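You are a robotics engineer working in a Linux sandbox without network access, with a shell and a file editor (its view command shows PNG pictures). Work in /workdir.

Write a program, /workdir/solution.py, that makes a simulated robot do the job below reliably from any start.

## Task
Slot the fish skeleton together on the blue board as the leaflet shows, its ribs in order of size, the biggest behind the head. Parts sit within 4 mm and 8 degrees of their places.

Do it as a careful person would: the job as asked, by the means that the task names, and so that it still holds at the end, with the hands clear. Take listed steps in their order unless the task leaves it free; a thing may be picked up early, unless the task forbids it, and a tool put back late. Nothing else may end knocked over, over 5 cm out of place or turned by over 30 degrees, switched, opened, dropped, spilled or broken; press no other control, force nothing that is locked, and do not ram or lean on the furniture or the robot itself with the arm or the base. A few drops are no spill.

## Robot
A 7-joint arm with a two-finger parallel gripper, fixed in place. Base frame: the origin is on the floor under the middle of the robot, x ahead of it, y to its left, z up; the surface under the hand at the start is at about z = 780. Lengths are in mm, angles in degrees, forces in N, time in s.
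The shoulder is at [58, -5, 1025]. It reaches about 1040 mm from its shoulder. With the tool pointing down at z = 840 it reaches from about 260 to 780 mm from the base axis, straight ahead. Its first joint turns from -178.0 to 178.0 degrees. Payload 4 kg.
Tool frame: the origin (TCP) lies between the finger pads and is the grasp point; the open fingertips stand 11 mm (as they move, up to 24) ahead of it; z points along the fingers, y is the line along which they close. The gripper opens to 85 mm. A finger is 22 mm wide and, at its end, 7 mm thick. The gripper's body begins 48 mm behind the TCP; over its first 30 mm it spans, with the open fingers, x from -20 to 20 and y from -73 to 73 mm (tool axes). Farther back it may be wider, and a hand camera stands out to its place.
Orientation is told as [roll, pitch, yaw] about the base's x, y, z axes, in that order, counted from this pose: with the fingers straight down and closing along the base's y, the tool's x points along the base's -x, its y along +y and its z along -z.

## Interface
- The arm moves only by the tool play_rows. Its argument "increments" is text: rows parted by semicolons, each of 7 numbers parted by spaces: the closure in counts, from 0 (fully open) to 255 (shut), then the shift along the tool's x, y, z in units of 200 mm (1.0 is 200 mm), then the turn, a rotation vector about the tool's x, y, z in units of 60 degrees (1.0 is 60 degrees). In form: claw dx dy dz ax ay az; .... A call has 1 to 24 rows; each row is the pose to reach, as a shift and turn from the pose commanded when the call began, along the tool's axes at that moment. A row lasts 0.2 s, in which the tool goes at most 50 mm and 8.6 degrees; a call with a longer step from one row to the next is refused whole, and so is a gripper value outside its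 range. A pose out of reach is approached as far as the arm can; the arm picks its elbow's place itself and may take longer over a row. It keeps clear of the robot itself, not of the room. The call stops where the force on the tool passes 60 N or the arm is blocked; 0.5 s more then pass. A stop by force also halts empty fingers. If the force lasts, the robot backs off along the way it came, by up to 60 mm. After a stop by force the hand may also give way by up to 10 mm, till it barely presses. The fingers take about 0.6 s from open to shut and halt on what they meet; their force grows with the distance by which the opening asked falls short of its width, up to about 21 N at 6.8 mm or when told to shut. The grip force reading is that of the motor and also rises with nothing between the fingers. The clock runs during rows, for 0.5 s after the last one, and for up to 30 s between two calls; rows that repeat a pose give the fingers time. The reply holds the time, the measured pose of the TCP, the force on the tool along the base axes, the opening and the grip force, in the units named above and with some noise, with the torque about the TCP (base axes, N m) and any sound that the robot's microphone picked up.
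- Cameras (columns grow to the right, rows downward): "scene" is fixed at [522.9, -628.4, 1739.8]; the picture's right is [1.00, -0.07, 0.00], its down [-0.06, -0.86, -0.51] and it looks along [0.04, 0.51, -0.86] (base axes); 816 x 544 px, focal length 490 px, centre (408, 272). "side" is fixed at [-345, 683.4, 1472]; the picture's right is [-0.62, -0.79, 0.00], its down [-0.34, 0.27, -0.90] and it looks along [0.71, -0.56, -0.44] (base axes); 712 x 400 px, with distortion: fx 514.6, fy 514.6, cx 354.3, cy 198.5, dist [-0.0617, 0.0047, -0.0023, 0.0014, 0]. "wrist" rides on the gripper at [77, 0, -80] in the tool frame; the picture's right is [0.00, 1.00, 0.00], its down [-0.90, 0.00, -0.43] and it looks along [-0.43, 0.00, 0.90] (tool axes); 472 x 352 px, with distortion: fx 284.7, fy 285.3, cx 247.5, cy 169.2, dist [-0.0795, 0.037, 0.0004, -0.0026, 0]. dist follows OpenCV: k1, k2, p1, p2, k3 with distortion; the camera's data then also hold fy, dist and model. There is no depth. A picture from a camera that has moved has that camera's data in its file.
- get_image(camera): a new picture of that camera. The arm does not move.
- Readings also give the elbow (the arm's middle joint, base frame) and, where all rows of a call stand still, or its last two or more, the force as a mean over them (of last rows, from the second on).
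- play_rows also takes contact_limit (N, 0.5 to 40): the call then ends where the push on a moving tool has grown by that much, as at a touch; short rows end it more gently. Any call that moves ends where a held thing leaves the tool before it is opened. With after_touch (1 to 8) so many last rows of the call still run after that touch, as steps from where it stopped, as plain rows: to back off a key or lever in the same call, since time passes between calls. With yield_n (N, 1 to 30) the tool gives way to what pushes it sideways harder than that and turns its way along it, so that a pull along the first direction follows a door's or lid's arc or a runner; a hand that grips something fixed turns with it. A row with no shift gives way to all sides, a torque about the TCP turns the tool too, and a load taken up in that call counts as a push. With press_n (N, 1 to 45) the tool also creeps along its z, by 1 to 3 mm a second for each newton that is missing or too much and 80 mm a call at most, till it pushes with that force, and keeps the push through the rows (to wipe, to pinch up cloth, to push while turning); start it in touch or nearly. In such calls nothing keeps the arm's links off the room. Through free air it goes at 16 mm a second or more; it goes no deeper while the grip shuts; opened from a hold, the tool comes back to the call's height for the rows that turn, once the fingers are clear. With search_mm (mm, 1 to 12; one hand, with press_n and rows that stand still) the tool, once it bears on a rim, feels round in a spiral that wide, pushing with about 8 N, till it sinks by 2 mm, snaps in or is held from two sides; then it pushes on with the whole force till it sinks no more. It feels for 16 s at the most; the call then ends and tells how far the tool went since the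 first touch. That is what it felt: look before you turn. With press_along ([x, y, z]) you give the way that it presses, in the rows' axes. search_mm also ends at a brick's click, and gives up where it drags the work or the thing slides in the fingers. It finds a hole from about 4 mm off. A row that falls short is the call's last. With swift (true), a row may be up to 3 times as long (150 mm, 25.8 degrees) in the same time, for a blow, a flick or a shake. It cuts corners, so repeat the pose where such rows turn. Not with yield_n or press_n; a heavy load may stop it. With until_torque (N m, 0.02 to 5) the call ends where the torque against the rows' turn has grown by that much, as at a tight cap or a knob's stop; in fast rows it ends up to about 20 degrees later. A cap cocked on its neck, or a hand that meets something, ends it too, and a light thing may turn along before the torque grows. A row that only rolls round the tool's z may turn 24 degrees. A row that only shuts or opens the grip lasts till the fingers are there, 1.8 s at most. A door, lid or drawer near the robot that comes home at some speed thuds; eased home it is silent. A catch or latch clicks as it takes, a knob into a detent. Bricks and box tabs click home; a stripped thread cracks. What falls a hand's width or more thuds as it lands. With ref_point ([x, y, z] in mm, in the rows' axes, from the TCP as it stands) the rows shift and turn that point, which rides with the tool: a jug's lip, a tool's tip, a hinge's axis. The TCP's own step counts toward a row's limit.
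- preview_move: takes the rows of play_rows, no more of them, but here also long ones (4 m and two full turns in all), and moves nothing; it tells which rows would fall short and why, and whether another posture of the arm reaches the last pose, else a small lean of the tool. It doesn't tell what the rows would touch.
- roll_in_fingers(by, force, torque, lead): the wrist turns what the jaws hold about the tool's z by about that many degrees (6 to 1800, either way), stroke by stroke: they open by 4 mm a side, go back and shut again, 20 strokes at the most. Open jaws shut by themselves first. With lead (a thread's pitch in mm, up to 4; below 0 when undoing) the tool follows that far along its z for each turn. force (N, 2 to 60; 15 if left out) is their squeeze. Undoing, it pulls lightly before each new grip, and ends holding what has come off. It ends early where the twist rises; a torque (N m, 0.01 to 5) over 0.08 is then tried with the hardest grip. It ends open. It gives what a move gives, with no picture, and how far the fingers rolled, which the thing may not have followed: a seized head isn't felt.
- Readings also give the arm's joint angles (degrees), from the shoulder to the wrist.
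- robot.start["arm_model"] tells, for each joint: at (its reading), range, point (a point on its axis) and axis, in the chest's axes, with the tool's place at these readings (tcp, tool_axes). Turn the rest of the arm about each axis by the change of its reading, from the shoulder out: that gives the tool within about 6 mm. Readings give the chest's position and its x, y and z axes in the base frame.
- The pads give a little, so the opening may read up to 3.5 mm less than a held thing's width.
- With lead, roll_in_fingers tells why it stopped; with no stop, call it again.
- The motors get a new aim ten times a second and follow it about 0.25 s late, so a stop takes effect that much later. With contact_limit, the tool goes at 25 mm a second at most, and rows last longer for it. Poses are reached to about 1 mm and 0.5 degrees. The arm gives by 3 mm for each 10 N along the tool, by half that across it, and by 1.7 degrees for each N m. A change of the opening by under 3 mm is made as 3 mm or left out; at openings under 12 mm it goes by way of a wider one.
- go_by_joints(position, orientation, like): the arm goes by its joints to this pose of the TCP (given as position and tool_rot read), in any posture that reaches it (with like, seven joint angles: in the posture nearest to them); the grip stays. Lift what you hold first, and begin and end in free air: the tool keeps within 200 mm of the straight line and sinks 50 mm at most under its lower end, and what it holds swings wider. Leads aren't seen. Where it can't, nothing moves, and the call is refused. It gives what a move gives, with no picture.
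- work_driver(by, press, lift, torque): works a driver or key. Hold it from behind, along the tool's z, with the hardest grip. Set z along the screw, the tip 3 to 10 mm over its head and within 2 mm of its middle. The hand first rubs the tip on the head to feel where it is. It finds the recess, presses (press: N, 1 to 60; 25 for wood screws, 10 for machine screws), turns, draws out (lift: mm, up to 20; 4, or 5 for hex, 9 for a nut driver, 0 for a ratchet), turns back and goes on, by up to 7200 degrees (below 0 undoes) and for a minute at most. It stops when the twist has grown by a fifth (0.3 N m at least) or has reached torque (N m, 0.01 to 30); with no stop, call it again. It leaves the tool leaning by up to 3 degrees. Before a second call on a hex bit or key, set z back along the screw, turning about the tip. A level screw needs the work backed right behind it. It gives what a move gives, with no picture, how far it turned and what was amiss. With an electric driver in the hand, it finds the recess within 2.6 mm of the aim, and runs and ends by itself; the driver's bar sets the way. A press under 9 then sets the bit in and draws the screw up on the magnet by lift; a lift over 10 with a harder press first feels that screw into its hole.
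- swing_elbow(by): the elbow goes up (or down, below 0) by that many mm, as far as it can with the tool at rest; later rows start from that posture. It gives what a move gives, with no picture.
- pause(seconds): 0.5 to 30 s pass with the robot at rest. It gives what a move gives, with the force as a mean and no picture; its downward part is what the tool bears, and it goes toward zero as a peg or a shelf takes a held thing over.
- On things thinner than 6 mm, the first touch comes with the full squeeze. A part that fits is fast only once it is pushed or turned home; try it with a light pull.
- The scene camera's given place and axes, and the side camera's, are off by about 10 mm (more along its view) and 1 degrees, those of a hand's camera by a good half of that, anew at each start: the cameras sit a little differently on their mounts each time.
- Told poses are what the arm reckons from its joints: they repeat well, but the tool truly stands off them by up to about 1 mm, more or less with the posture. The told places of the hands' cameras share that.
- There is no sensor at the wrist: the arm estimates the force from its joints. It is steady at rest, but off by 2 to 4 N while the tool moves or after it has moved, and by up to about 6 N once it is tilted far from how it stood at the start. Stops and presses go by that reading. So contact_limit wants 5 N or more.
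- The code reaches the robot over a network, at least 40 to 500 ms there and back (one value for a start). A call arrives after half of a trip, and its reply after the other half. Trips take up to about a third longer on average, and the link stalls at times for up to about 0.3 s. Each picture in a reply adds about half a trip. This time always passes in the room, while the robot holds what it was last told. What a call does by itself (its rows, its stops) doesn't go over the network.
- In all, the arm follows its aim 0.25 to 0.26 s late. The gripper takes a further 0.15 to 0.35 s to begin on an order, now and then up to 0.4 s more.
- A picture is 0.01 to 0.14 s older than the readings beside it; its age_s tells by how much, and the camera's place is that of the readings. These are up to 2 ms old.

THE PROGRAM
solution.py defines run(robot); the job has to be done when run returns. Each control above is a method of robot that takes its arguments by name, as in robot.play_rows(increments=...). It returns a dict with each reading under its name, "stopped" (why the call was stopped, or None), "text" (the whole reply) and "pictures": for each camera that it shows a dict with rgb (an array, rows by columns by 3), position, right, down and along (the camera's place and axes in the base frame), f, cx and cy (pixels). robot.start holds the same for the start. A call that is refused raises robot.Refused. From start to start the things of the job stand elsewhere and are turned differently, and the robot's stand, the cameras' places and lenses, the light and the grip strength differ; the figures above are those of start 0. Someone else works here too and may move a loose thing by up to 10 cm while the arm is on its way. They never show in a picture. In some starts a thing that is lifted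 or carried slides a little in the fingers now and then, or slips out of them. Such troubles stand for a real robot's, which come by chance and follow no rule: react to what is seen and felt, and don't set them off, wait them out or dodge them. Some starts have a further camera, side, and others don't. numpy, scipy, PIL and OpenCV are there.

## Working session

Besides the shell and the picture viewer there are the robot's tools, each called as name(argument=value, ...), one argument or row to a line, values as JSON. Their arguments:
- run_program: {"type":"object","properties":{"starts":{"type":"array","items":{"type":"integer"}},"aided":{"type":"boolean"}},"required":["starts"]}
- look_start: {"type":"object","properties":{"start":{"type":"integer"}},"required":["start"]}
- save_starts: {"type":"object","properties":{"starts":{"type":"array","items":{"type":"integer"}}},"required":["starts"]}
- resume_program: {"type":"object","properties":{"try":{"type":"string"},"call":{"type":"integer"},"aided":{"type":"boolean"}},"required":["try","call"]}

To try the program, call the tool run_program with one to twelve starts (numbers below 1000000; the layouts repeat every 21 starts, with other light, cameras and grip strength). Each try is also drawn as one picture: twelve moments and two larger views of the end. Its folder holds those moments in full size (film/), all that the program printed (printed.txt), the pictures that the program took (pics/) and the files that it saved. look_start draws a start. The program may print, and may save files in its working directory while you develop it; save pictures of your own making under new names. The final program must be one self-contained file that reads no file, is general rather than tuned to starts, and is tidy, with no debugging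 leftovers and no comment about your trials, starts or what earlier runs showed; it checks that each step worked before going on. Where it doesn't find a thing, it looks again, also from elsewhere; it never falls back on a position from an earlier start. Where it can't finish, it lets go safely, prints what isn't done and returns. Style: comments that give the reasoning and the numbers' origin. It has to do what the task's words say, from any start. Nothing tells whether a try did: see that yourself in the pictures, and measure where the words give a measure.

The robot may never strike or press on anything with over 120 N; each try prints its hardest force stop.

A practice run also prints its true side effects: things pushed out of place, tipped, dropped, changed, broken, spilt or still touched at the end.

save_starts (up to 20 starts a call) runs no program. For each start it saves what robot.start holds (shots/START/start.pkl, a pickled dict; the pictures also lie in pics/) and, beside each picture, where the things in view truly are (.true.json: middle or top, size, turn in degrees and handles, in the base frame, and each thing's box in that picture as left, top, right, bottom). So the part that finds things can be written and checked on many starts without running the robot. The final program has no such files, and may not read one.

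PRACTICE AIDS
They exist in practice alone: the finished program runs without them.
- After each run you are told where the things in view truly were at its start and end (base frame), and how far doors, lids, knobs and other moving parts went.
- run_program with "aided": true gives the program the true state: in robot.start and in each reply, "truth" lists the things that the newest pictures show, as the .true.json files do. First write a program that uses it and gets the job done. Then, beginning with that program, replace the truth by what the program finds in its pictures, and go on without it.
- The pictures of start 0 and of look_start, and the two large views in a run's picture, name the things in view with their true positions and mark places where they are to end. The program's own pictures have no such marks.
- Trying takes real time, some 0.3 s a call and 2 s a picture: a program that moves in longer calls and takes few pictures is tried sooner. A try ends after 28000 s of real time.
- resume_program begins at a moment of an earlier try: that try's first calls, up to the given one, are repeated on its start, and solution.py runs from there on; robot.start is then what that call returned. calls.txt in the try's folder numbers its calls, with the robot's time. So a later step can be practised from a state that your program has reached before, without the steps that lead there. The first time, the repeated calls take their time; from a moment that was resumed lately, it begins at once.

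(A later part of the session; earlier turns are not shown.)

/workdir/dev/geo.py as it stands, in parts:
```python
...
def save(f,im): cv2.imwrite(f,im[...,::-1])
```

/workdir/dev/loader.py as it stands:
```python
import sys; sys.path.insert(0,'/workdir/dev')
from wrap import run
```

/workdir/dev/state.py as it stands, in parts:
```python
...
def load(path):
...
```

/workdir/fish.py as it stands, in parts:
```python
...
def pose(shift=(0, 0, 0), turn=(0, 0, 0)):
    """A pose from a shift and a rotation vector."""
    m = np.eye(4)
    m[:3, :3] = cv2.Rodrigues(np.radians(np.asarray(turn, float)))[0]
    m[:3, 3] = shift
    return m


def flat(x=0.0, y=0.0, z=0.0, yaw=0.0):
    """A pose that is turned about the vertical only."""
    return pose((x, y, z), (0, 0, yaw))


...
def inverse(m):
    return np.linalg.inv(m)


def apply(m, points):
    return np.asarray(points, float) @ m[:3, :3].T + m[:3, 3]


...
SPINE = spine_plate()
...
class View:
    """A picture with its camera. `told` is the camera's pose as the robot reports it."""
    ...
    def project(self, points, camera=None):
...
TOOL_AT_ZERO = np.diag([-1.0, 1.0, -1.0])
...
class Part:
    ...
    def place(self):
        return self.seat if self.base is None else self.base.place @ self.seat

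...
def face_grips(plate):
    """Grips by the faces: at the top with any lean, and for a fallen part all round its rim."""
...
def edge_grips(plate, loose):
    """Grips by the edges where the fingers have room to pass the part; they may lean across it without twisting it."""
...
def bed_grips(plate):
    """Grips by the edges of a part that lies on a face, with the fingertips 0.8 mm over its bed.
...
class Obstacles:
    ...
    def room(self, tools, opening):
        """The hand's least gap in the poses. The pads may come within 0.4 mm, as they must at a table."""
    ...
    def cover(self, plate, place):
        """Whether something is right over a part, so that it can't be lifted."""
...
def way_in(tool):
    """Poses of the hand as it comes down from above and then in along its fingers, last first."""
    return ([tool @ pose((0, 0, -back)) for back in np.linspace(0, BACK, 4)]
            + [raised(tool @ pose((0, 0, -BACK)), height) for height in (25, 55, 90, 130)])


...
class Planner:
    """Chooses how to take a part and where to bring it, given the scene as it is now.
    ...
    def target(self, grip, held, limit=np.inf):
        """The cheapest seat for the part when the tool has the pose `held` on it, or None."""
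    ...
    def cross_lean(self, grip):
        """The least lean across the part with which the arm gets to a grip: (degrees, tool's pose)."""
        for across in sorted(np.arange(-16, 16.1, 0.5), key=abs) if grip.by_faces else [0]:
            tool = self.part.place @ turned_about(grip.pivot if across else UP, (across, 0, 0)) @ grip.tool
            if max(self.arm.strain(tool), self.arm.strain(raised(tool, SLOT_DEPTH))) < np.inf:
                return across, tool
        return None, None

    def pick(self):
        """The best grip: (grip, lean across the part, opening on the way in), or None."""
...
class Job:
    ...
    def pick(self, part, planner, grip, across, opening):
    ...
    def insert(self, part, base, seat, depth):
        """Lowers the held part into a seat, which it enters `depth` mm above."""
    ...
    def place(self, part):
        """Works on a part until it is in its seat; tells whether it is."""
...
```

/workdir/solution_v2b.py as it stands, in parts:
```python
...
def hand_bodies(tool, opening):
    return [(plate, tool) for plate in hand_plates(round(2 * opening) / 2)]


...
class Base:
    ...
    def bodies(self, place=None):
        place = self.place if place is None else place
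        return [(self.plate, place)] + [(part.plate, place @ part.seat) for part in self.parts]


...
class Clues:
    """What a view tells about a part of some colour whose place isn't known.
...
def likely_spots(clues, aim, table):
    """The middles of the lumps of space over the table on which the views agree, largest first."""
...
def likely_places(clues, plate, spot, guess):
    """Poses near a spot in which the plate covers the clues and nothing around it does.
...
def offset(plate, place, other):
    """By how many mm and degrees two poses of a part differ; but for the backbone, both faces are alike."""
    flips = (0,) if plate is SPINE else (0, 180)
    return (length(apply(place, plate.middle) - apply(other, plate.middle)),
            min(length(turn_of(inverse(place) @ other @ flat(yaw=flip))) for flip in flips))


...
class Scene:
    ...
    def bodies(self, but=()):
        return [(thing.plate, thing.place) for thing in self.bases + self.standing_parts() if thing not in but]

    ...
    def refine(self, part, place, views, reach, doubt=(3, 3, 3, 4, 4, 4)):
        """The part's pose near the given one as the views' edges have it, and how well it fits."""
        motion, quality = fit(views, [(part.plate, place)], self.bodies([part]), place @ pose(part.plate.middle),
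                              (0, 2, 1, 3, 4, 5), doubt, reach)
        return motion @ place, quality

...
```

```bash
cd /workdir; sed -n "/^\[544/,\$p" runs/019_start9/notes.txt | grep -v "follow\|seen\|TEXT \[\"stopped" | cut -c1-170 | head -50; for k in 100 125 279 633 665; do cp runs/019_start9/state_$k.pkl states/w$k.pkl; done; for k in 145 176 253; do cp runs/019_start0/state_$k.pkl states/b$k.pkl; done
cat > dev/t2.py <<'EOF'
import sys; sys.path.insert(0,'/workdir')
import fish,state,time
from fish import *
np.set_printoptions(precision=2,suppress=True,linewidth=200)
fish.note=print
V='-v' in sys.argv
for f in [a for a in sys.argv[1:] if a!='-v']:
    sc,k=state.load('/workdir/states/%s.pkl'%f); part=sc.parts[k]; pl=Planner(sc,part,True)
    print(f,part.name,part.middle,part.place[:3,2],part.place[:3,1],'cover',pl.obstacles.cover(part.plate,part.place))
    t=time.time(); p=pl.pick(); print('pick',p is not None,'%.1fs'%(time.time()-t))
    if V:
        for g in face_grips(part.plate)[-18:]+edge_grips(part.plate,True)+bed_grips(part.plate):
            across,tool=pl.cross_lean(g)
            if across is not None and tool[2,2]<-0.5:
                r=[round(float(pl.obstacles.room([t],g.opening+3)),1) for t in way_in(tool)]
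                t=pl.target(g,g.tool) if min(r)>=3 else None
                print('F' if g.by_faces else 'B' if g.on_bed else 'E',round(g.cost,1),across,tool[:3,2],r,t and (round(t[0]),t[1].name))
EOF
python3 dev/t2.py edge4 w125 -v
```

```text
[544 1280s] not found rib 8 [ 646.4  -409.48  802.46] [ 638.27 -407.78  800.27] [ 0.96 -0.27 -0.03] [-0.01  0.07 -1.  ] 0.47 (0.31, 0.33, 0.47, 0.41)
   [588] TEXT ['out of reach, approached as far as the arm can: row 1']
   [604] TEXT ['out of reach, approached as far as the arm can: row 1']
   [607] TEXT ['out of reach, approached as far as the arm can: row 1']
   [610] TEXT ['out of reach, approached as far as the arm can: row 1']
   [613] TEXT ['out of reach, approached as far as the arm can: row 1']
   [616] TEXT ['out of reach, approached as far as the arm can: row 1']
[617 1443s] not found rib 8 [ 646.44 -409.57  802.01] [ 638.46 -407.82  797.96] [ 0.96 -0.25  0.11] [-0.03  0.3   0.95] 0.49 (0.47, 0.49, 0.45, 0.29)
   [620] TEXT ['out of reach, approached as far as the arm can: row 1']
   [623] TEXT ['out of reach, approached as far as the arm can: row 1']
   [626] TEXT ['out of reach, approached as far as the arm can: row 1']
   [629] TEXT ['out of reach, approached as far as the arm can: row 1']
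   [632] TEXT ['out of reach, approached as far as the arm can: row 1']
[633 1477s] FOUND rib 8 [ 645.74 -408.72  802.64] [ 638.1  -407.61  799.9 ] [ 0.96 -0.27  0.  ] [-0.  0.  1.] 0.99 (0.99, 0.99, 0.40, 0.64)
[633 1477s] grip rib 8 edges [ 0. -1. -0.] [ 0. -0.  1.] 0 (81.40, 3.40, None)
   [635] TEXT ['out of reach, approached as far as the arm can: row 1']
[639 1500s] bed True True 0.36
[641 1504s] gripped 36.80 37.00 (-1.30, 0.50, -0.90)
   [642] TRUTH HELD fish rib 77 [-1.22  0.19 20.2 ] at [ 637. -407.  826.] yaw -95.0 tilt 90
[642 1506s] lay down [ 500.   -449.53  803.4 ] [ 0.  0. -1.]
   [644] TEXT ['out of reach, approached as far as the arm can: row 1']
   [648] TRUTH LEFT fish rib 77 at [ 500. -449.  783.] yaw -102.0 tilt 90 [780.0, 786.0]
   [652] TEXT ['out of reach, approached as far as the arm can: row 1']
   [655] TEXT ['out of reach, approached as far as the arm can: row 1']
   [658] TEXT ['out of reach, approached as far as the arm can: row 1']
   [661] TEXT ['out of reach, approached as far as the arm can: row 1']
   [664] TEXT ['out of reach, approached as far as the arm can: row 1']
[665 1562s] FOUND rib 8 [ 499.64 -446.65  788.92] [ 500.11 -448.46  782.15] [-0.    1.   -0.01] [ 0.01 -0.01 -1.  ] 1.00 (1.00, 1.00, 1.00, 0.30)
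[665 1562s] grip rib 8 edges [ 0.    0.74 -0.67] [ 0.   -0.67 -0.74] 0 (55.75, 3.40, block of 5 ribs)
   [668] TEXT ['out of reach, approached as far as the arm can: row 1']
[672 1588s] bed True False -2
[674 1591s] gripped 36.80 37.00 (1.00, 0.20, 6.30)
   [675] TRUTH HELD fish rib 77 [-8.82  0.43 20.89] at [ 499. -449.  806.] yaw 54.0 tilt 90
   [677] TEXT ['out of reach, approached as far as the arm can: row 1']
[678 1603s] in hand [-0.4  -0.36 -0.52] [ 0.43 -0.01 -0.81] 0.52
[681 1612s] in hand [-0.27  0.97 -0.12] [ 0.56 -0.07 -0.38] 0.48
[683 1617s] entered 0.00 12.46 (0.10, -1.60, -0.30) True
[685 1623s] gauged -0.54
[687 1626s] entered 0 12.80 (-0.30, -2.40, 0.90) True
[689 1630s] entered 0.70 12.90 (2.20, 0.70, -0.70) True
[691 1633s] entered -0.70 12.90 (2.20, -0.90, 1.30) True
[693 1636s] entered 1.40 13.00 (-0.50, 1.50, 0.80) True
[695 1640s] entered -1.40 7.20 (1.10, 0.90, -0.90) False
[696 1642s] pushed -0.10 (0.40, -1.50, 3.40) False
   [697] TRUTH LEFT fish rib 77 at [457. 238. 824.] yaw 69.0 tilt 0 [785.0, 862.0]
   [700] TEXT ['out of reach, approached as far as the arm can: row 1']
[701 1651s] grip rib 8 faces [ 0. -0. -1.] [1. 0. 0.] 0.00 (5.48, 8.00, board)
   [703] TEXT ['out of reach, approached as far as the arm can: row 1']
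[708 1668s] gripped 6.10 6.00 (-0.50, -1.30, 0.60)
   [709] TRUTH HELD fish rib 77 [ 0.39  0.61 40.1 ] at [458. 239. 849.] yaw 69.0 tilt 0
edge4 rib 4 [768.1   23.85 815.92] [ 0.88  0.07 -0.46] [-0.06  1.    0.04] cover False
pick False 1.2s
F 12 -4.5 [ 0.53  0.13 -0.84] [0.0, 0.0, 0.0, 0.0, 0.0, 8.0, 8.0, 8.0] None
F 12 -4.5 [ 0.53  0.13 -0.84] [0.0, 0.0, 0.0, 0.0, 0.0, 8.0, 8.0, 8.0] None
F 12 0.0 [ 0.04  0.04 -1.  ] [0.0, 0.0, 0.0, 0.0, 5.6, 8.0, 8.0, 8.0] None
F 12 -13.5 [ 0.02  0.15 -0.99] [0.0, 0.0, 0.0, 0.0, 8.0, 8.0, 8.0, 8.0] None
w125 seaweed [649.35 175.13 783.  ] [-0.87  0.49 -0.  ] [-0.  0.  1.] cover False
grip seaweed edges [ 0. -1. -0.] [ 0.  0. -1.] 0 (np.float64(81.66623487603677), np.float64(3.3999999999999546), None)
pick True 1.4s
E 2.0 0 [-0.44  0.24 -0.87] [-8.1, 0.0, 0.0, 0.0, 0.0, 8.0, 8.0, 8.0] None
E 2.0 0 [-0.44  0.24 -0.87] [-8.1, 0.0, 0.0, 0.0, 1.6, 8.0, 8.0, 8.0] None
E 2.0 0 [-0.3   0.17 -0.94] [-7.0, 0.0, 0.0, 0.0, 8.0, 8.0, 8.0, 8.0] None
E 2.0 0 [-0.3   0.17 -0.94] [-7.0, 0.0, 0.0, 1.7, 8.0, 8.0, 8.0, 8.0] None
E 6.0 0 [-0.3   0.17 -0.94] [0.0, 0.0, 0.0, 0.0, 8.0, 8.0, 8.0, 8.0] None
E 6.0 0 [-0.3   0.17 -0.94] [0.0, 0.0, 0.2, 6.0, 8.0, 8.0, 8.0, 8.0] None
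E 2.0 0 [-0.15  0.08 -0.98] [-5.6, 0.0, 0.0, 0.0, 8.0, 8.0, 8.0, 8.0] None
E 2.0 0 [-0.15  0.08 -0.98] [-5.6, 5.6, 6.9, 8.0, 8.0, 8.0, 8.0, 8.0] None
E 6.0 0 [-0.15  0.08 -0.98] [0.0, 0.0, 0.0, 8.0, 8.0, 8.0, 8.0, 8.0] None
E 6.0 0 [-0.15  0.08 -0.98] [2.3, 5.6, 8.0, 8.0, 8.0, 8.0, 8.0, 8.0] None
E 2.0 0 [-0. -0. -1.] [-3.8, 7.0, 8.0, 8.0, 8.0, 8.0, 8.0, 8.0] None
E 2.0 0 [ 0.  0. -1.] [-3.8, 7.0, 8.0, 8.0, 8.0, 8.0, 8.0, 8.0] None
E 6.0 0 [-0. -0. -1.] [4.2, 7.2, 8.0, 8.0, 8.0, 8.0, 8.0, 8.0] None
E 6.0 0 [ 0.  0. -1.] [4.2, 7.2, 8.0, 8.0, 8.0, 8.0, 8.0, 8.0] None
E 2.0 0 [ 0.15 -0.08 -0.98] [-5.6, 6.2, 8.0, 8.0, 8.0, 8.0, 8.0, 8.0] None
E 2.0 0 [ 0.15 -0.08 -0.98] [-5.6, 6.2, 8.0, 8.0, 8.0, 8.0, 8.0, 8.0] None
E 6.0 0 [ 0.15 -0.08 -0.98] [2.3, 8.0, 8.0, 8.0, 8.0, 8.0, 8.0, 8.0] None
E 6.0 0 [ 0.15 -0.08 -0.98] [2.3, 8.0, 8.0, 8.0, 8.0, 8.0, 8.0, 8.0] None
E 2.0 0 [ 0.3  -0.17 -0.94] [-7.0, 4.2, 8.0, 8.0, 8.0, 8.0, 8.0, 8.0] None
E 2.0 0 [ 0.3  -0.17 -0.94] [-7.0, 4.2, 8.0, 8.0, 8.0, 8.0, 8.0, 8.0] None
E 6.0 0 [ 0.3  -0.17 -0.94] [0.5, 8.0, 8.0, 8.0, 8.0, 8.0, 8.0, 8.0] None
E 6.0 0 [ 0.3  -0.17 -0.94] [0.5, 8.0, 8.0, 8.0, 8.0, 8.0, 8.0, 8.0] None
E 2.0 0 [ 0.44 -0.24 -0.87] [-8.1, 2.3, 8.0, 8.0, 8.0, 8.0, 8.0, 8.0] None
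E 2.0 0 [ 0.44 -0.24 -0.87] [-8.1, 2.3, 5.7, 1.8, 8.0, 8.0, 8.0, 8.0] None
E 6.0 0 [ 0.44 -0.24 -0.87] [-1.2, 8.0, 8.0, 8.0, 8.0, 8.0, 8.0, 8.0] None
E 6.0 0 [ 0.44 -0.24 -0.87] [-1.2, 7.1, 3.0, 0.2, 8.0, 8.0, 8.0, 8.0] None
E 2.0 0 [ 0.56 -0.31 -0.77] [-8.7, 0.5, 8.0, 8.0, 8.0, 8.0, 8.0, 8.0] None
E 2.0 0 [ 0.56 -0.31 -0.77] [-8.7, 0.0, 0.0, 0.0, 0.0, 1.8, 8.0, 8.0] None
E 6.0 0 [ 0.56 -0.31 -0.77] [-2.6, 6.6, 8.0, 8.0, 8.0, 8.0, 8.0, 8.0] None
E 6.0 0 [ 0.56 -0.31 -0.77] [-2.6, 0.0, 0.0, 0.0, 0.0, 1.8, 8.0, 8.0] None
E 2.0 0 [ 0.67 -0.37 -0.64] [-8.9, -1.2, 0.0, 0.0, 0.0, 8.0, 8.0, 8.0] None
E 2.0 0 [ 0.67 -0.37 -0.64] [-13.7, -5.9, 0.0, 0.0, 0.0, 0.0, 0.4, 8.0] None
E 6.0 0 [ 0.67 -0.37 -0.64] [-3.8, 0.0, 0.0, 0.0, 0.0, 8.0, 8.0, 8.0] None
E 6.0 0 [ 0.67 -0.37 -0.64] [-8.5, -0.8, 0.0, 0.0, 0.0, 0.0, 0.4, 8.0] None
E 4.0 0 [-0.3   0.17 -0.94] [-8.4, 0.0, 0.0, 0.0, 0.0, 8.0, 8.0, 8.0] None
E 4.0 0 [-0.3   0.17 -0.94] [-8.4, 0.0, 0.0, 0.0, 0.0, 8.0, 8.0, 8.0] None
E 8.0 0 [-0.3   0.17 -0.94] [-0.9, 0.0, 0.0, 0.0, 1.0, 8.0, 8.0, 8.0] None
E 8.0 0 [-0.3   0.17 -0.94] [-0.9, 0.0, 0.0, 0.0, 1.0, 8.0, 8.0, 8.0] None
E 4.0 0 [-0.15  0.08 -0.98] [-7.1, 0.0, 0.0, 3.4, 8.0, 8.0, 8.0, 8.0] None
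E 4.0 0 [-0.15  0.08 -0.98] [-7.1, 0.0, 0.0, 3.4, 8.0, 8.0, 8.0, 8.0] None
E 8.0 0 [-0.15  0.08 -0.98] [0.0, 0.0, 3.3, 4.5, 8.0, 8.0, 8.0, 8.0] None
E 8.0 0 [-0.15  0.08 -0.98] [0.0, 0.0, 3.3, 4.5, 8.0, 8.0, 8.0, 8.0] None
E 4.0 0 [-0. -0. -1.] [-5.3, 0.0, 8.0, 8.0, 8.0, 8.0, 8.0, 8.0] None
E 4.0 0 [ 0.  0. -1.] [-5.3, 5.7, 8.0, 8.0, 8.0, 8.0, 8.0, 8.0] None
E 8.0 0 [-0. -0. -1.] [0.0, 5.4, 8.0, 8.0, 8.0, 8.0, 8.0, 8.0] None
E 8.0 0 [ 0.  0. -1.] [2.6, 6.1, 8.0, 8.0, 8.0, 8.0, 8.0, 8.0] None
E 4.0 0 [ 0.15 -0.08 -0.98] [-7.1, 4.7, 7.5, 8.0, 8.0, 8.0, 8.0, 8.0] None
E 4.0 0 [ 0.15 -0.08 -0.98] [-7.1, 4.7, 7.5, 8.0, 8.0, 8.0, 8.0, 8.0] None
E 8.0 0 [ 0.15 -0.08 -0.98] [0.8, 6.1, 8.0, 8.0, 8.0, 8.0, 8.0, 8.0] None
E 8.0 0 [ 0.15 -0.08 -0.98] [0.8, 6.1, 8.0, 8.0, 8.0, 8.0, 8.0, 8.0] None
E 4.0 0 [ 0.3  -0.17 -0.94] [-8.4, 2.8, 7.4, 8.0, 8.0, 8.0, 8.0, 8.0] None
E 4.0 0 [ 0.3  -0.17 -0.94] [-8.4, 2.8, 7.4, 8.0, 8.0, 8.0, 8.0, 8.0] None
E 8.0 0 [ 0.3  -0.17 -0.94] [-0.9, 6.1, 8.0, 8.0, 8.0, 8.0, 8.0, 8.0] None
E 8.0 0 [ 0.3  -0.17 -0.94] [-0.9, 6.1, 8.0, 8.0, 8.0, 8.0, 8.0, 8.0] None
E 4.0 0 [ 0.44 -0.24 -0.87] [-9.4, 1.0, 7.7, 8.0, 8.0, 8.0, 8.0, 8.0] None
E 4.0 0 [ 0.44 -0.24 -0.87] [-9.4, 1.0, 7.7, 8.0, 8.0, 8.0, 8.0, 8.0] None
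E 8.0 0 [ 0.44 -0.24 -0.87] [-2.4, 6.1, 8.0, 8.0, 8.0, 8.0, 8.0, 8.0] None
E 8.0 0 [ 0.44 -0.24 -0.87] [-2.4, 6.1, 8.0, 8.0, 8.0, 8.0, 8.0, 8.0] None
E 4.0 0 [ 0.56 -0.31 -0.77] [-9.8, -0.6, 8.0, 8.0, 8.0, 8.0, 8.0, 8.0] None
E 4.0 0 [ 0.56 -0.31 -0.77] [-9.8, -0.6, 8.0, 8.0, 8.0, 8.0, 8.0, 8.0] None
E 8.0 0 [ 0.56 -0.31 -0.77] [-3.7, 5.5, 8.0, 8.0, 8.0, 8.0, 8.0, 8.0] None
E 8.0 0 [ 0.56 -0.31 -0.77] [-3.7, 5.5, 8.0, 8.0, 8.0, 8.0, 8.0, 8.0] None
E 8.0 0 [ 0.67 -0.37 -0.64] [-4.7, 1.2, 1.2, 1.2, 8.0, 8.0, 8.0, 8.0] None
E 8.0 0 [ 0.67 -0.37 -0.64] [-6.9, 0.0, 0.0, 0.0, 0.0, 8.0, 8.0, 8.0] None
B 0.0 0 [-0. -0. -1.] [6.0, 8.0, 8.0, 8.0, 8.0, 8.0, 8.0, 8.0] None
B 0.0 0 [-0. -0. -1.] [6.0, 8.0, 8.0, 8.0, 8.0, 8.0, 8.0, 8.0] None
B 1.2 0 [-0.37  0.21 -0.91] [0.0, 0.0, 0.0, 0.0, 8.0, 8.0, 8.0, 8.0] None
B 1.2 0 [-0.37  0.21 -0.91] [0.0, 0.0, 0.0, 2.0, 8.0, 8.0, 8.0, 8.0] None
B 1.2 0 [ 0.37 -0.21 -0.91] [5.7, 8.0, 8.0, 8.0, 8.0, 8.0, 8.0, 8.0] None
B 1.2 0 [ 0.37 -0.21 -0.91] [5.7, 8.0, 8.0, 8.0, 8.0, 8.0, 8.0, 8.0] None
B 2.1 0 [ 0.58 -0.33 -0.74] [5.3, 8.0, 8.0, 8.0, 8.0, 8.0, 8.0, 8.0] None
B 2.1 0 [ 0.58 -0.33 -0.74] [0.0, 0.0, 0.0, 0.0, 0.0, 5.6, 8.0, 8.0] None
B 2.6 0 [ 0.69 -0.38 -0.62] [0.0, 0.0, 0.0, 0.0, 0.0, 8.0, 8.0, 8.0] None
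B 2.6 0 [ 0.69 -0.38 -0.62] [-4.4, 0.0, 0.0, 0.0, 0.0, 0.0, 4.9, 8.0] None
B 2.0 0 [-0. -0. -1.] [0.0, 6.6, 8.0, 8.0, 8.0, 8.0, 8.0, 8.0] None
B 2.0 0 [-0. -0. -1.] [4.0, 6.6, 8.0, 8.0, 8.0, 8.0, 8.0, 8.0] None
B 3.2 0 [ 0.37 -0.21 -0.91] [4.4, 7.1, 8.0, 8.0, 8.0, 8.0, 8.0, 8.0] None
B 3.2 0 [ 0.37 -0.21 -0.91] [4.4, 7.1, 8.0, 8.0, 8.0, 8.0, 8.0, 8.0] None
B 4.1 0 [ 0.58 -0.33 -0.74] [4.2, 7.4, 8.0, 8.0, 8.0, 8.0, 8.0, 8.0] None
B 4.1 0 [ 0.58 -0.33 -0.74] [2.9, 7.4, 8.0, 8.0, 8.0, 8.0, 8.0, 8.0] None
B 4.6 0 [ 0.69 -0.38 -0.62] [2.6, 2.6, 2.6, 2.6, 8.0, 8.0, 8.0, 8.0] None
B 4.6 0 [ 0.69 -0.38 -0.62] [-2.8, 0.0, 0.0, 0.0, 0.0, 8.0, 8.0, 8.0] None
```

```bash
cd /workdir; cat > dev/joints.py <<'EOF'
import pickle,sys
log=pickle.load(open('/workdir/runs/%s/log.pkl'%sys.argv[1],'rb'))
for n,k,kw,o in log[int(sys.argv[2]):int(sys.argv[3])]:
    if 'position' in o and k!='get_image': print(n,k,[round(v) for v in o['position']],[round(v) for v in o['tool_rot']],[round(v) for v in o['joint angles']],'elbow',[round(v) for v in o['elbow']],'OOR' if 'out of reach' in o['text'] else '',(o['stopped'] or '')[:30])
EOF
python3 dev/joints.py 019_start9 578 600;  python3 dev/joints.py 019_start9 700 715; python3 dev/joints.py 019_start0 153 170; python3 dev/joints.py 019_start0 238 260; tail -12 runs/019_start0/notes.txt | cut -c1-200
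```

```text
578 play_rows [630, 139, 1066] [-6, -10, 150] [4, 46, -14, 36, -2, 103, -45] elbow [360, 14, 1320]  
579 play_rows [638, 112, 1067] [0, -20, 115] [-1, 49, -10, 32, -12, 106, -74] elbow [375, -12, 1304]  
581 play_rows [544, 339, 1156] [0, 18, -145] [22, 28, -25, 55, 14, 81, -8] elbow [242, 67, 1399]  
583 play_rows [509, 314, 1155] [0, 25, -145] [14, 16, -29, 75, 11, 66, -8] elbow [174, 22, 1429]  
585 play_rows [488, 299, 1151] [0, 29, -145] [10, 10, -30, 85, 8, 58, -6] elbow [129, 6, 1440]  
587 play_rows [363, 504, 1067] [0, -20, -45] [60, 51, -36, 32, 46, 112, 62] elbow [230, 278, 1291]  
588 swing_elbow [363, 504, 1068] [0, -20, -45] [66, 48, -7, 32, 24, 108, 69] elbow [190, 285, 1305] OOR 
590 play_rows [447, 441, 1067] [-6, -10, -175] [44, 45, 3, 37, -14, 103, -40] elbow [278, 201, 1323]  
591 play_rows [468, 423, 1067] [0, -20, 150] [38, 48, 6, 33, -23, 107, -69] elbow [309, 188, 1307]  
593 play_rows [262, 555, 1156] [0, 19, -110] [66, 26, -8, 56, 4, 79, -2] elbow [139, 163, 1405]  
595 play_rows [247, 515, 1155] [0, 25, -110] [64, 14, -8, 75, 3, 66, -2] elbow [111, 92, 1432]  
597 play_rows [238, 491, 1152] [0, 29, -110] [62, 8, -9, 85, 2, 58, -2] elbow [93, 51, 1441]  
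599 play_rows [19, 587, 1068] [0, -20, -10] [98, 49, -23, 32, 36, 109, 65] elbow [24, 316, 1300]  
700 swing_elbow [533, 260, 1000] [0, 0, 114] [175, -49, 108, 70, 46, 90, -125] elbow [375, -12, 1304] OOR 
702 play_rows [457, 239, 991] [0, 0, 159] [166, -49, 94, 88, 49, 88, -94] elbow [367, -62, 1306]  
703 swing_elbow [456, 239, 992] [0, 0, 158] [173, -33, 122, 88, 29, 75, -76] elbow [286, -12, 1380] OOR 
705 play_rows [457, 240, 992] [0, 0, 158] [173, -33, 122, 88, 29, 75, -76] elbow [287, -12, 1379]  
706 play_rows [458, 240, 900] [0, 0, 159] [174, -41, 123, 97, 38, 64, -84] elbow [332, -13, 1346]  
707 play_rows [458, 240, 863] [0, 0, 159] [175, -44, 126, 100, 41, 59, -86] elbow [348, -8, 1331]  
708 play_rows [458, 240, 864] [0, 0, 159] [175, -44, 125, 100, 41, 59, -86] elbow [349, -10, 1331]  
709 play_rows [458, 240, 889] [0, 0, 159] [174, -42, 123, 98, 39, 62, -84] elbow [338, -15, 1341]  
710 play_rows [582, -134, 1047] [0, 0, 180] [134, -46, 110, 63, 43, 96, -12] elbow [278, -204, 1322]  
711 swing_elbow [583, -134, 1047] [0, 0, -180] [154, -33, 162, 62, 10, 86, 10] elbow [274, -84, 1378] OOR 
713 play_rows [584, -132, 1046] [0, 0, 180] [154, -34, 162, 62, 9, 86, 10] elbow [275, -85, 1377]  
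714 play_rows [583, -132, 989] [0, 0, -180] [145, -37, 145, 71, 21, 78, 2] elbow [276, -130, 1362]  
153 play_rows [657, -85, 845] [-19, 39, -108] [-31, 73, -26, 35, -12, 96, 98] elbow [401, -212, 1151]  
154 play_rows [615, -82, 1060] [-2, 30, 168] [-10, 15, -1, 94, -1, 40, -2] elbow [166, -24, 1431]  
155 play_rows [562, -79, 1060] [-90, 0, 48] [75, 76, 90, 136, -19, -21, -150] elbow [176, 393, 1122]  
156 swing_elbow [562, -79, 1060] [-90, 0, 48] [60, 44, 50, 136, -63, -56, -95] elbow [215, 253, 1323]  
158 play_rows [562, -79, 1060] [-90, 0, 48] [60, 44, 50, 136, -63, -56, -95] elbow [215, 254, 1323]  
159 play_rows [563, -78, 941] [-90, 0, 48] [54, 65, 39, 133, -67, -60, -113] elbow [290, 307, 1198]  
161 play_rows [565, -81, 940] [-90, -1, 49] [53, 66, 39, 134, -66, -61, -115] elbow [296, 305, 1194]  
162 play_rows [565, -81, 919] [-90, -1, 49] [53, 69, 37, 132, -67, -62, -117] elbow [304, 310, 1170]  
163 play_rows [565, -80, 900] [-91, 0, 49] [53, 73, 36, 131, -69, -62, -118] elbow [310, 317, 1144]  stopped in row 13: the force o
164 play_rows [565, -82, 955] [-90, -1, 49] [54, 63, 40, 134, -65, -61, -113] elbow [290, 299, 1212]  
165 play_rows [565, -82, 1006] [-90, -1, 49] [55, 54, 44, 136, -63, -59, -106] elbow [260, 277, 1270]  
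166 swing_elbow [565, -82, 1006] [-90, -1, 49] [37, 46, 18, 135, -65, -78, -96] elbow [307, 180, 1314] OOR 
167 play_rows [565, -81, 1007] [-90, 0, 48] [38, 46, 18, 135, -66, -78, -95] elbow [306, 183, 1313]  
169 play_rows [565, -82, 1007] [-90, 0, 49] [37, 46, 18, 135, -66, -79, -96] elbow [307, 181, 1313]  
238 play_rows [566, -83, 970] [-86, -2, 48] [38, 50, 19, 135, -65, -75, -100] elbow [319, 192, 1295]  
239 play_rows [565, -84, 1002] [-86, -2, 48] [38, 43, 20, 135, -65, -73, -95] elbow [292, 176, 1329]  
240 play_rows [565, -84, 1002] [-86, -2, 48] [38, 43, 20, 135, -65, -73, -95] elbow [292, 176, 1329]  
241 play_rows [565, -83, 1002] [-87, -1, 48] [38, 44, 20, 135, -65, -73, -94] elbow [293, 178, 1327]  
243 play_rows [565, -83, 1002] [-87, -1, 48] [38, 44, 20, 135, -65, -73, -94] elbow [293, 178, 1327]  
244 play_rows [565, -83, 944] [-87, -1, 48] [37, 55, 18, 134, -66, -76, -104] elbow [338, 205, 1265]  
246 play_rows [565, -83, 940] [-86, -1, 49] [37, 55, 18, 134, -65, -76, -105] elbow [340, 206, 1262]  
247 play_rows [564, -83, 920] [-87, -1, 49] [37, 60, 18, 133, -65, -78, -108] elbow [354, 216, 1233]  
248 play_rows [564, -83, 910] [-87, 0, 49] [37, 62, 17, 133, -66, -78, -109] elbow [360, 221, 1222]  stopped in row 9: the force on
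249 play_rows [564, -84, 964] [-86, -1, 49] [38, 51, 19, 135, -64, -75, -102] elbow [323, 196, 1288]  
250 play_rows [564, -84, 1003] [-86, -1, 49] [39, 44, 20, 136, -64, -73, -95] elbow [292, 177, 1328]  
251 play_rows [646, -166, 1099] [0, 0, 135] [-21, 50, -29, 22, -157, -111, 145] elbow [357, -122, 1297]  
253 play_rows [645, -90, 1099] [0, 0, -172] [-24, 58, -91, 32, -108, -118, 176] elbow [376, -154, 1256] OOR 
[248 521s] pushed 29.32 (1.70, 0.70, 1.30) True
   [249] TRUTH MOVED forked prop [582.  56. 830.] -90.0 -> [577.  57. 832.] -90.0 tilt 6
   [249] TRUTH MOVED forked prop [ 582. -261.  829.] -90.0 -> [ 582. -259.  829.] -90.0 tilt 0
[249 523s] TROUBLE the backbone didn't go home
[252 531s] follow board [ 0.22 -0.23] 0.10 0.99
[252 531s] seen prop 0.00 0.00 0.00
[252 531s] seen prop 0.11 0.12 1.00
[252 531s] seen seaweed 0.32 0.70 1.00
[252 531s] seen seaweed 0.00 0.00 0.00
   [253] TEXT ['out of reach, approached as far as the arm can: row 11 (row 11: joint 6, 7 at its end (1 is at the shoulder); short by 4.0 mm and 3.0 degrees)']
[253 534s] NOT DONE (backbone, rib 1, rib 2, rib 3, rib 4, rib 5, rib 6, rib 7, rib 8, rib 9)
real time 815 s, cpu 41 s
```

```bash
cd /workdir; cat > dev/truth.py <<'EOF'
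import pickle,sys
log=pickle.load(open('/workdir/runs/%s/log.pkl'%sys.argv[1],'rb'))
for n,k,kw,o in log[int(sys.argv[2]):int(sys.argv[3])]:
    if k!='get_image':
      for t in o.get('truth') or []:
        if sys.argv[4] in t['name']: print(n,k,o['position'],o['tool_rot'],{a:b for a,b in t.items() if a in ('centre','yaw','tilt','foot_top_z')})
EOF
python3 dev/truth.py 019_start0 153 196 backbone; python3 - <<'EOF'
import pickle,numpy as np
from PIL import Image
log=pickle.load(open('/workdir/runs/019_start0/log.pkl','rb'))
ims=[o['pictures']['wrist']['rgb'] for n,k,kw,o in log if n in (157,160,171,182)]
Image.fromarray(np.vstack([np.hstack(ims[:2]),np.hstack(ims[2:])])).save('/workdir/tmp.png')
EOF
```

```text
153 play_rows [657.2, -85.2, 844.6] [-18.6, 38.6, -107.7] {'centre': [654.0, -59.0, 825.0], 'yaw': -95.0, 'tilt': 75, 'foot_top_z': [804.0, 846.0]}
154 play_rows [615.4, -82.2, 1059.9] [-2.4, 30.3, 168.0] {'centre': [638.0, -85.0, 1035.0], 'yaw': 170.0, 'tilt': 88, 'foot_top_z': [991.0, 1079.0]}
155 play_rows [561.6, -79.4, 1059.9] [-90.1, 0.0, 48.4] {'centre': [582.0, -106.0, 1061.0], 'yaw': 90.0, 'tilt': 0, 'foot_top_z': [1007.0, 1114.0]}
156 swing_elbow [561.9, -78.9, 1060.1] [-90.0, 0.0, 48.4] {'centre': [582.0, -106.0, 1061.0], 'yaw': 90.0, 'tilt': 0, 'foot_top_z': [1008.0, 1114.0]}
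158 play_rows [561.7, -78.9, 1059.7] [-90.0, 0.1, 48.4] {'centre': [582.0, -106.0, 1061.0], 'yaw': 90.0, 'tilt': 0, 'foot_top_z': [1008.0, 1114.0]}
159 play_rows [563.0, -77.5, 940.9] [-89.8, -0.2, 48.1] {'centre': [583.0, -104.0, 942.0], 'yaw': 90.0, 'tilt': 0, 'foot_top_z': [887.0, 996.0]}
161 play_rows [564.8, -80.9, 939.8] [-90.0, -0.6, 48.6] {'centre': [586.0, -108.0, 940.0], 'yaw': 90.0, 'tilt': 1, 'foot_top_z': [886.0, 995.0]}
162 play_rows [565.4, -81.0, 919.1] [-90.0, -0.6, 48.6] {'centre': [586.0, -108.0, 920.0], 'yaw': 90.0, 'tilt': 1, 'foot_top_z': [865.0, 974.0]}
163 play_rows [564.9, -80.2, 900.4] [-90.8, -0.4, 48.7] {'centre': [586.0, -107.0, 902.0], 'yaw': 90.0, 'tilt': 1, 'foot_top_z': [848.0, 956.0]}
164 play_rows [565.0, -81.6, 955.2] [-90.1, -0.6, 48.7] {'centre': [586.0, -108.0, 956.0], 'yaw': 90.0, 'tilt': 1, 'foot_top_z': [902.0, 1010.0]}
165 play_rows [565.4, -81.7, 1006.5] [-90.1, -0.6, 48.7] {'centre': [586.0, -108.0, 1008.0], 'yaw': 90.0, 'tilt': 1, 'foot_top_z': [954.0, 1062.0]}
166 swing_elbow [565.4, -81.9, 1006.5] [-90.1, -0.6, 48.7] {'centre': [586.0, -109.0, 1008.0], 'yaw': 90.0, 'tilt': 1, 'foot_top_z': [954.0, 1062.0]}
167 play_rows [564.8, -80.6, 1006.7] [-90.3, -0.1, 48.2] {'centre': [585.0, -107.0, 1008.0], 'yaw': 90.0, 'tilt': 1, 'foot_top_z': [954.0, 1062.0]}
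169 play_rows [564.6, -81.8, 1007.0] [-90.3, -0.2, 48.7] {'centre': [585.0, -108.0, 1008.0], 'yaw': 90.0, 'tilt': 1, 'foot_top_z': [954.0, 1062.0]}
170 play_rows [564.4, -81.3, 942.6] [-90.3, -0.2, 48.7] {'centre': [585.0, -108.0, 944.0], 'yaw': 90.0, 'tilt': 1, 'foot_top_z': [890.0, 997.0]}
172 play_rows [564.2, -81.3, 939.1] [-91.3, -0.4, 48.7] {'centre': [585.0, -108.0, 941.0], 'yaw': 90.0, 'tilt': 2, 'foot_top_z': [886.0, 997.0]}
173 play_rows [564.2, -81.6, 918.2] [-91.6, -0.3, 48.7] {'centre': [585.0, -108.0, 920.0], 'yaw': 90.0, 'tilt': 2, 'foot_top_z': [861.0, 980.0]}
174 play_rows [564.2, -81.4, 914.0] [-92.0, -0.6, 48.7] {'centre': [585.0, -108.0, 917.0], 'yaw': 90.0, 'tilt': 4, 'foot_top_z': [853.0, 981.0]}
175 play_rows [564.7, -82.3, 968.7] [-91.3, -0.7, 48.6] {'centre': [585.0, -109.0, 971.0], 'yaw': 90.0, 'tilt': 3, 'foot_top_z': [909.0, 1033.0]}
176 play_rows [565.2, -82.4, 1007.6] [-91.3, -0.7, 48.6] {'centre': [586.0, -109.0, 1010.0], 'yaw': 90.0, 'tilt': 3, 'foot_top_z': [948.0, 1072.0]}
177 play_rows [565.1, -82.4, 1007.4] [-91.2, -0.7, 48.6] {'centre': [586.0, -109.0, 1010.0], 'yaw': 90.0, 'tilt': 3, 'foot_top_z': [948.0, 1072.0]}
178 play_rows [565.1, -82.4, 1007.4] [-91.2, -0.7, 48.6] {'centre': [586.0, -109.0, 1010.0], 'yaw': 90.0, 'tilt': 3, 'foot_top_z': [948.0, 1072.0]}
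180 play_rows [564.0, -81.9, 1008.2] [-91.1, -0.7, 49.0] {'centre': [585.0, -109.0, 1010.0], 'yaw': 90.0, 'tilt': 3, 'foot_top_z': [949.0, 1072.0]}
181 play_rows [564.5, -81.5, 941.3] [-91.2, -0.8, 49.0] {'centre': [585.0, -108.0, 944.0], 'yaw': 90.0, 'tilt': 3, 'foot_top_z': [882.0, 1005.0]}
183 play_rows [564.5, -81.2, 940.5] [-88.5, -1.7, 49.0] {'centre': [585.0, -108.0, 941.0], 'yaw': 90.0, 'tilt': 0, 'foot_top_z': [888.0, 995.0]}
184 play_rows [563.5, -81.8, 920.3] [-88.9, -1.5, 49.0] {'centre': [585.0, -108.0, 922.0], 'yaw': 91.0, 'tilt': 1, 'foot_top_z': [864.0, 979.0]}
185 play_rows [563.4, -81.6, 908.5] [-89.2, -1.7, 49.0] {'centre': [584.0, -109.0, 911.0], 'yaw': 91.0, 'tilt': 5, 'foot_top_z': [841.0, 982.0]}
186 play_rows [563.9, -81.8, 963.2] [-88.3, -2.0, 49.0] {'centre': [585.0, -108.0, 964.0], 'yaw': 90.0, 'tilt': 1, 'foot_top_z': [910.0, 1018.0]}
187 play_rows [564.0, -82.2, 1005.1] [-88.3, -2.0, 49.0] {'centre': [585.0, -109.0, 1006.0], 'yaw': 90.0, 'tilt': 1, 'foot_top_z': [952.0, 1060.0]}
188 play_rows [564.5, -82.1, 1004.7] [-88.3, -2.0, 49.0] {'centre': [585.0, -109.0, 1006.0], 'yaw': 90.0, 'tilt': 1, 'foot_top_z': [952.0, 1059.0]}
190 play_rows [564.5, -82.1, 1004.8] [-88.3, -2.0, 48.9] {'centre': [585.0, -109.0, 1006.0], 'yaw': 90.0, 'tilt': 1, 'foot_top_z': [952.0, 1059.0]}
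191 play_rows [564.4, -81.7, 943.0] [-88.3, -2.0, 49.0] {'centre': [585.0, -108.0, 944.0], 'yaw': 90.0, 'tilt': 1, 'foot_top_z': [891.0, 997.0]}
193 play_rows [564.6, -81.6, 939.7] [-87.6, -1.5, 48.4] {'centre': [585.0, -108.0, 940.0], 'yaw': 90.0, 'tilt': 0, 'foot_top_z': [887.0, 993.0]}
194 play_rows [564.1, -82.0, 920.3] [-88.1, -1.2, 48.5] {'centre': [585.0, -108.0, 921.0], 'yaw': 90.0, 'tilt': 2, 'foot_top_z': [863.0, 979.0]}
195 play_rows [564.6, -81.5, 914.9] [-88.3, -1.3, 48.4] {'centre': [585.0, -108.0, 917.0], 'yaw': 90.0, 'tilt': 3, 'foot_top_z': [853.0, 981.0]}
```

View /workdir/tmp.png

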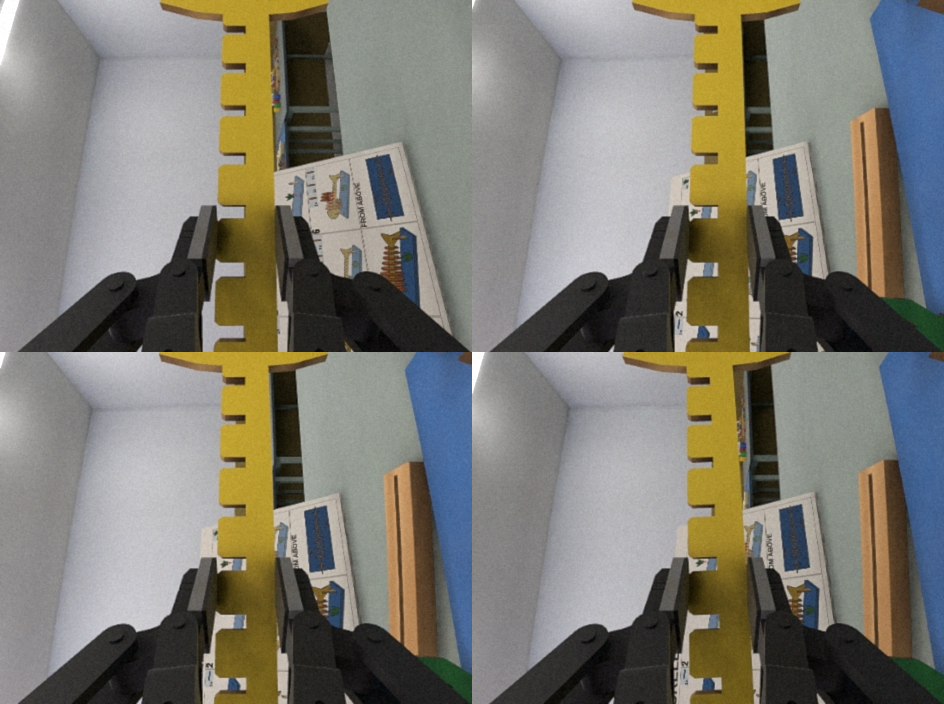

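```bash
cd /workdir; grep calibrated runs/019_*/notes.txt | cut -c1-170; cat > dev/ov.py <<'EOF'
import sys; sys.path.insert(0,'/workdir')
import fish,state,pickle,cv2
from fish import *
np.set_printoptions(precision=2,suppress=True,linewidth=200)
def toolof(o):
    t=pose(o['position']); t[:3,:3]=Rotation.from_euler("xyz",o["tool_rot"],degrees=True).as_matrix()@TOOL_AT_ZERO; return t
def draw(view,plate,place,img,k,col):
    m=place@plate.frame
    for e in plate.edges:
        pts=view.project(apply(m,np.linspace(e[0],e[1],6)))
        if np.abs(pts).max()<900: cv2.polylines(img,[np.round((pts+0.5)*k*8-4).astype(np.int32)],False,col,1,cv2.LINE_AA,3)
if __name__=='__main__':
    log=pickle.load(open('/workdir/runs/019_start0/log.pkl','rb'))
    sc,k=state.load('/workdir/runs/019_start0/state_166.pkl'); part=sc.parts[k]
    tool=toolof(log[167][3]); v=View(log[168][3]['pictures']['wrist'],sc.mount)
    print(log[168][1], v.focal, v.centre, v.dist, inverse(tool)@v.told, sc.mount)
    K=3; img=cv2.resize(v.rgb,None,fx=K,fy=K,interpolation=cv2.INTER_CUBIC); img2=img.copy()
    place=tool@part.seat; print(apply(place,SPINE.middle),log[167][3]['truth'][0])
    draw(v,SPINE,place,img,K,(255,0,0))
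    draw(v,SPINE,flat(3.5,-3.5)@place,img2,K,(0,0,255))
    cv2.imwrite('/workdir/tmp.png',np.hstack([img[:,450:1050],img2[:,450:1050]])[...,::-1])
EOF
python3 dev/ov.py
```

```text
runs/019_start0/notes.txt:[23 54s] calibrated [  1.15   1.83 -13.03] [0.08 0.   0.03] [581.65 -99.81 797.92] 90.00 1.00
runs/019_start2/notes.txt:[22 55s] calibrated [-3.05  2.74  1.02] [-0.18  0.3  -0.62] [682.11  -0.87 797.99] 89.83 1.00
runs/019_start33/notes.txt:[23 52s] calibrated [-9.17  2.48 -1.83] [-0.43 -0.18  0.79] [ 582.02 -100.55  797.96] 90.00 0.99
runs/019_start9/notes.txt:[24 58s] calibrated [ 2.42 -3.83  0.89] [-0.03  0.69  0.77] [582.31 -49.81 797.97] 90.05 0.99
get_image [284.7 285.3] [247.5 169.2] [-0.08  0.04  0.   -0.    0.  ] [[  0.    -0.9   -0.43  76.74]
 [  1.     0.    -0.     1.34]
 [  0.    -0.43   0.9  -80.43]
 [  0.     0.     0.     1.  ]] [[  1.    -0.     0.     1.15]
 [  0.     1.    -0.     1.83]
 [ -0.     0.     1.   -13.03]
 [  0.     0.     0.     1.  ]]
[ 582.23 -104.49 1005.91] {'name': 'fish backbone', 'centre': [585.0, -107.0, 1008.0], 'size': [397.0, 6.0, 106.0], 'yaw': 90.0, 'tilt': 1, 'foot_top_z': [954.0, 1062.0]}
```

View /workdir/tmp.png

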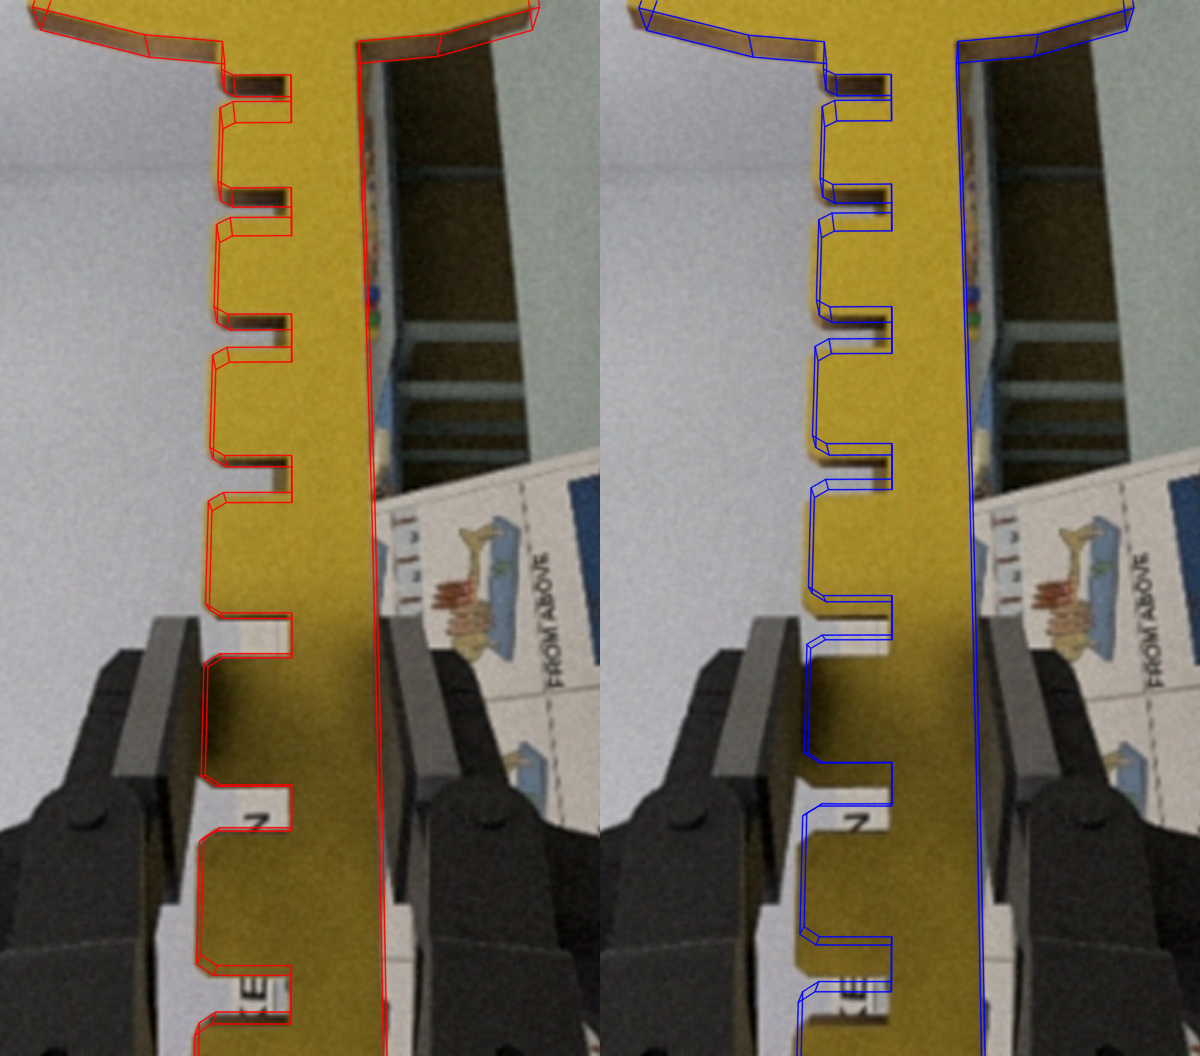

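```bash
cd /workdir; cat > dev/ov2.py <<'EOF'
import sys; sys.path.insert(0,'/workdir'); sys.path.insert(0,'/workdir/dev')
from ov import *
log=pickle.load(open('/workdir/runs/019_start9/log.pkl','rb'))
sc,k=state.load('/workdir/runs/019_start9/state_633.pkl'); part=sc.parts[k]; place=part.place.copy(); part.put(None,place)
views=[]
for n,kk,kw,o in log[520:534]:
    if kk=='get_image':
        v=View(o['pictures']['wrist'],sc.mount); v.hand=hand_bodies(toolof(log[n-1][3]),log[n-1][3]['width'])[:4]; views.append(v); print(n)
views=views[-5:]
ims=[]
for v in views:
    K=4; img=cv2.resize(v.rgb,None,fx=K,fy=K,interpolation=cv2.INTER_CUBIC)
    p,q=sc.refine(part,place,[v],3); print(q,offset(part.plate,p,place))
    draw(v,part.plate,place,img,K,(0,0,255)); c=(v.project(part.middle)*K).astype(int)
    ims.append(np.pad(img,((200,200),(200,200),(0,0)))[c[1]:c[1]+400,c[0]:c[0]+400])
print(sc.refine(part,place,views,3)[1])
while len(ims)<6: ims.append(ims[0]*0)
cv2.imwrite('/workdir/tmp.png',np.vstack([np.hstack(ims[:3]),np.hstack(ims[3:])])[...,::-1])
fish.note=print
clues=[Clues(v,sc.bodies(),ORANGE) for v in views]
for spot in likely_spots(clues,part.middle,sc.table.plate):
    for pl in likely_places(clues,part.plate,spot,flat(*spot)):
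        print(spot,offset(part.plate,pl,place)); p,q=sc.refine(part,pl,views,3); print('   ->',offset(part.plate,p,place),q); p,q=sc.refine(part,p,views,3); print('   ->',offset(part.plate,p,place),q)
EOF
python3 dev/ov2.py
```

```text
522
525
527
529
531
533
0.9999999092336797 (np.float64(0.7652941196178682), np.float64(0.5213701636291381))
0.9571116898699089 (np.float64(3.2201022447469922), np.float64(1.673411287654038))
0.9999985290835931 (np.float64(1.2813649867208527), np.float64(0.8979071500268462))
0.999998782967903 (np.float64(0.899373740844664), np.float64(0.45414477684810495))
0.9852677919740296 (np.float64(0.9763387982459042), np.float64(1.0227597563035495))
0.9897669702363759
[ 647.21 -409.43  802.71] (np.float64(6.327363743096873), np.float64(19.176887167072962))
   -> (np.float64(2.0653929309928487), np.float64(13.003858752044083)) 0.4582683074166507
   -> (np.float64(2.135633507384436), np.float64(9.669854160289377)) 0.547111597936865
[ 647.21 -409.43  802.71] (np.float64(5.037746354553322), np.float64(24.740846422852993))
   -> (np.float64(3.55604518485824), np.float64(20.111747872123242)) 0.3769541715437347
   -> (np.float64(3.9622016237524433), np.float64(19.081714350646635)) 0.45677480996603703
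[ 647.21 -409.43  802.71] (np.float64(7.159779847795583), np.float64(22.160733335974356))
   -> (np.float64(1.6664341763781239), np.float64(15.300554807820463)) 0.4075296572469213
   -> (np.float64(0.9660216221325311), np.float64(1.7195615130669586)) 0.6106050353606624
[ 647.21 -409.43  802.71] (np.float64(6.213650532569701), np.float64(31.833674126906082))
   -> (np.float64(5.855066115177016), np.float64(27.07576187817846)) 0.4444439557250958
   -> (np.float64(5.240015754476968), np.float64(24.000928871969766)) 0.40892074490000024
```

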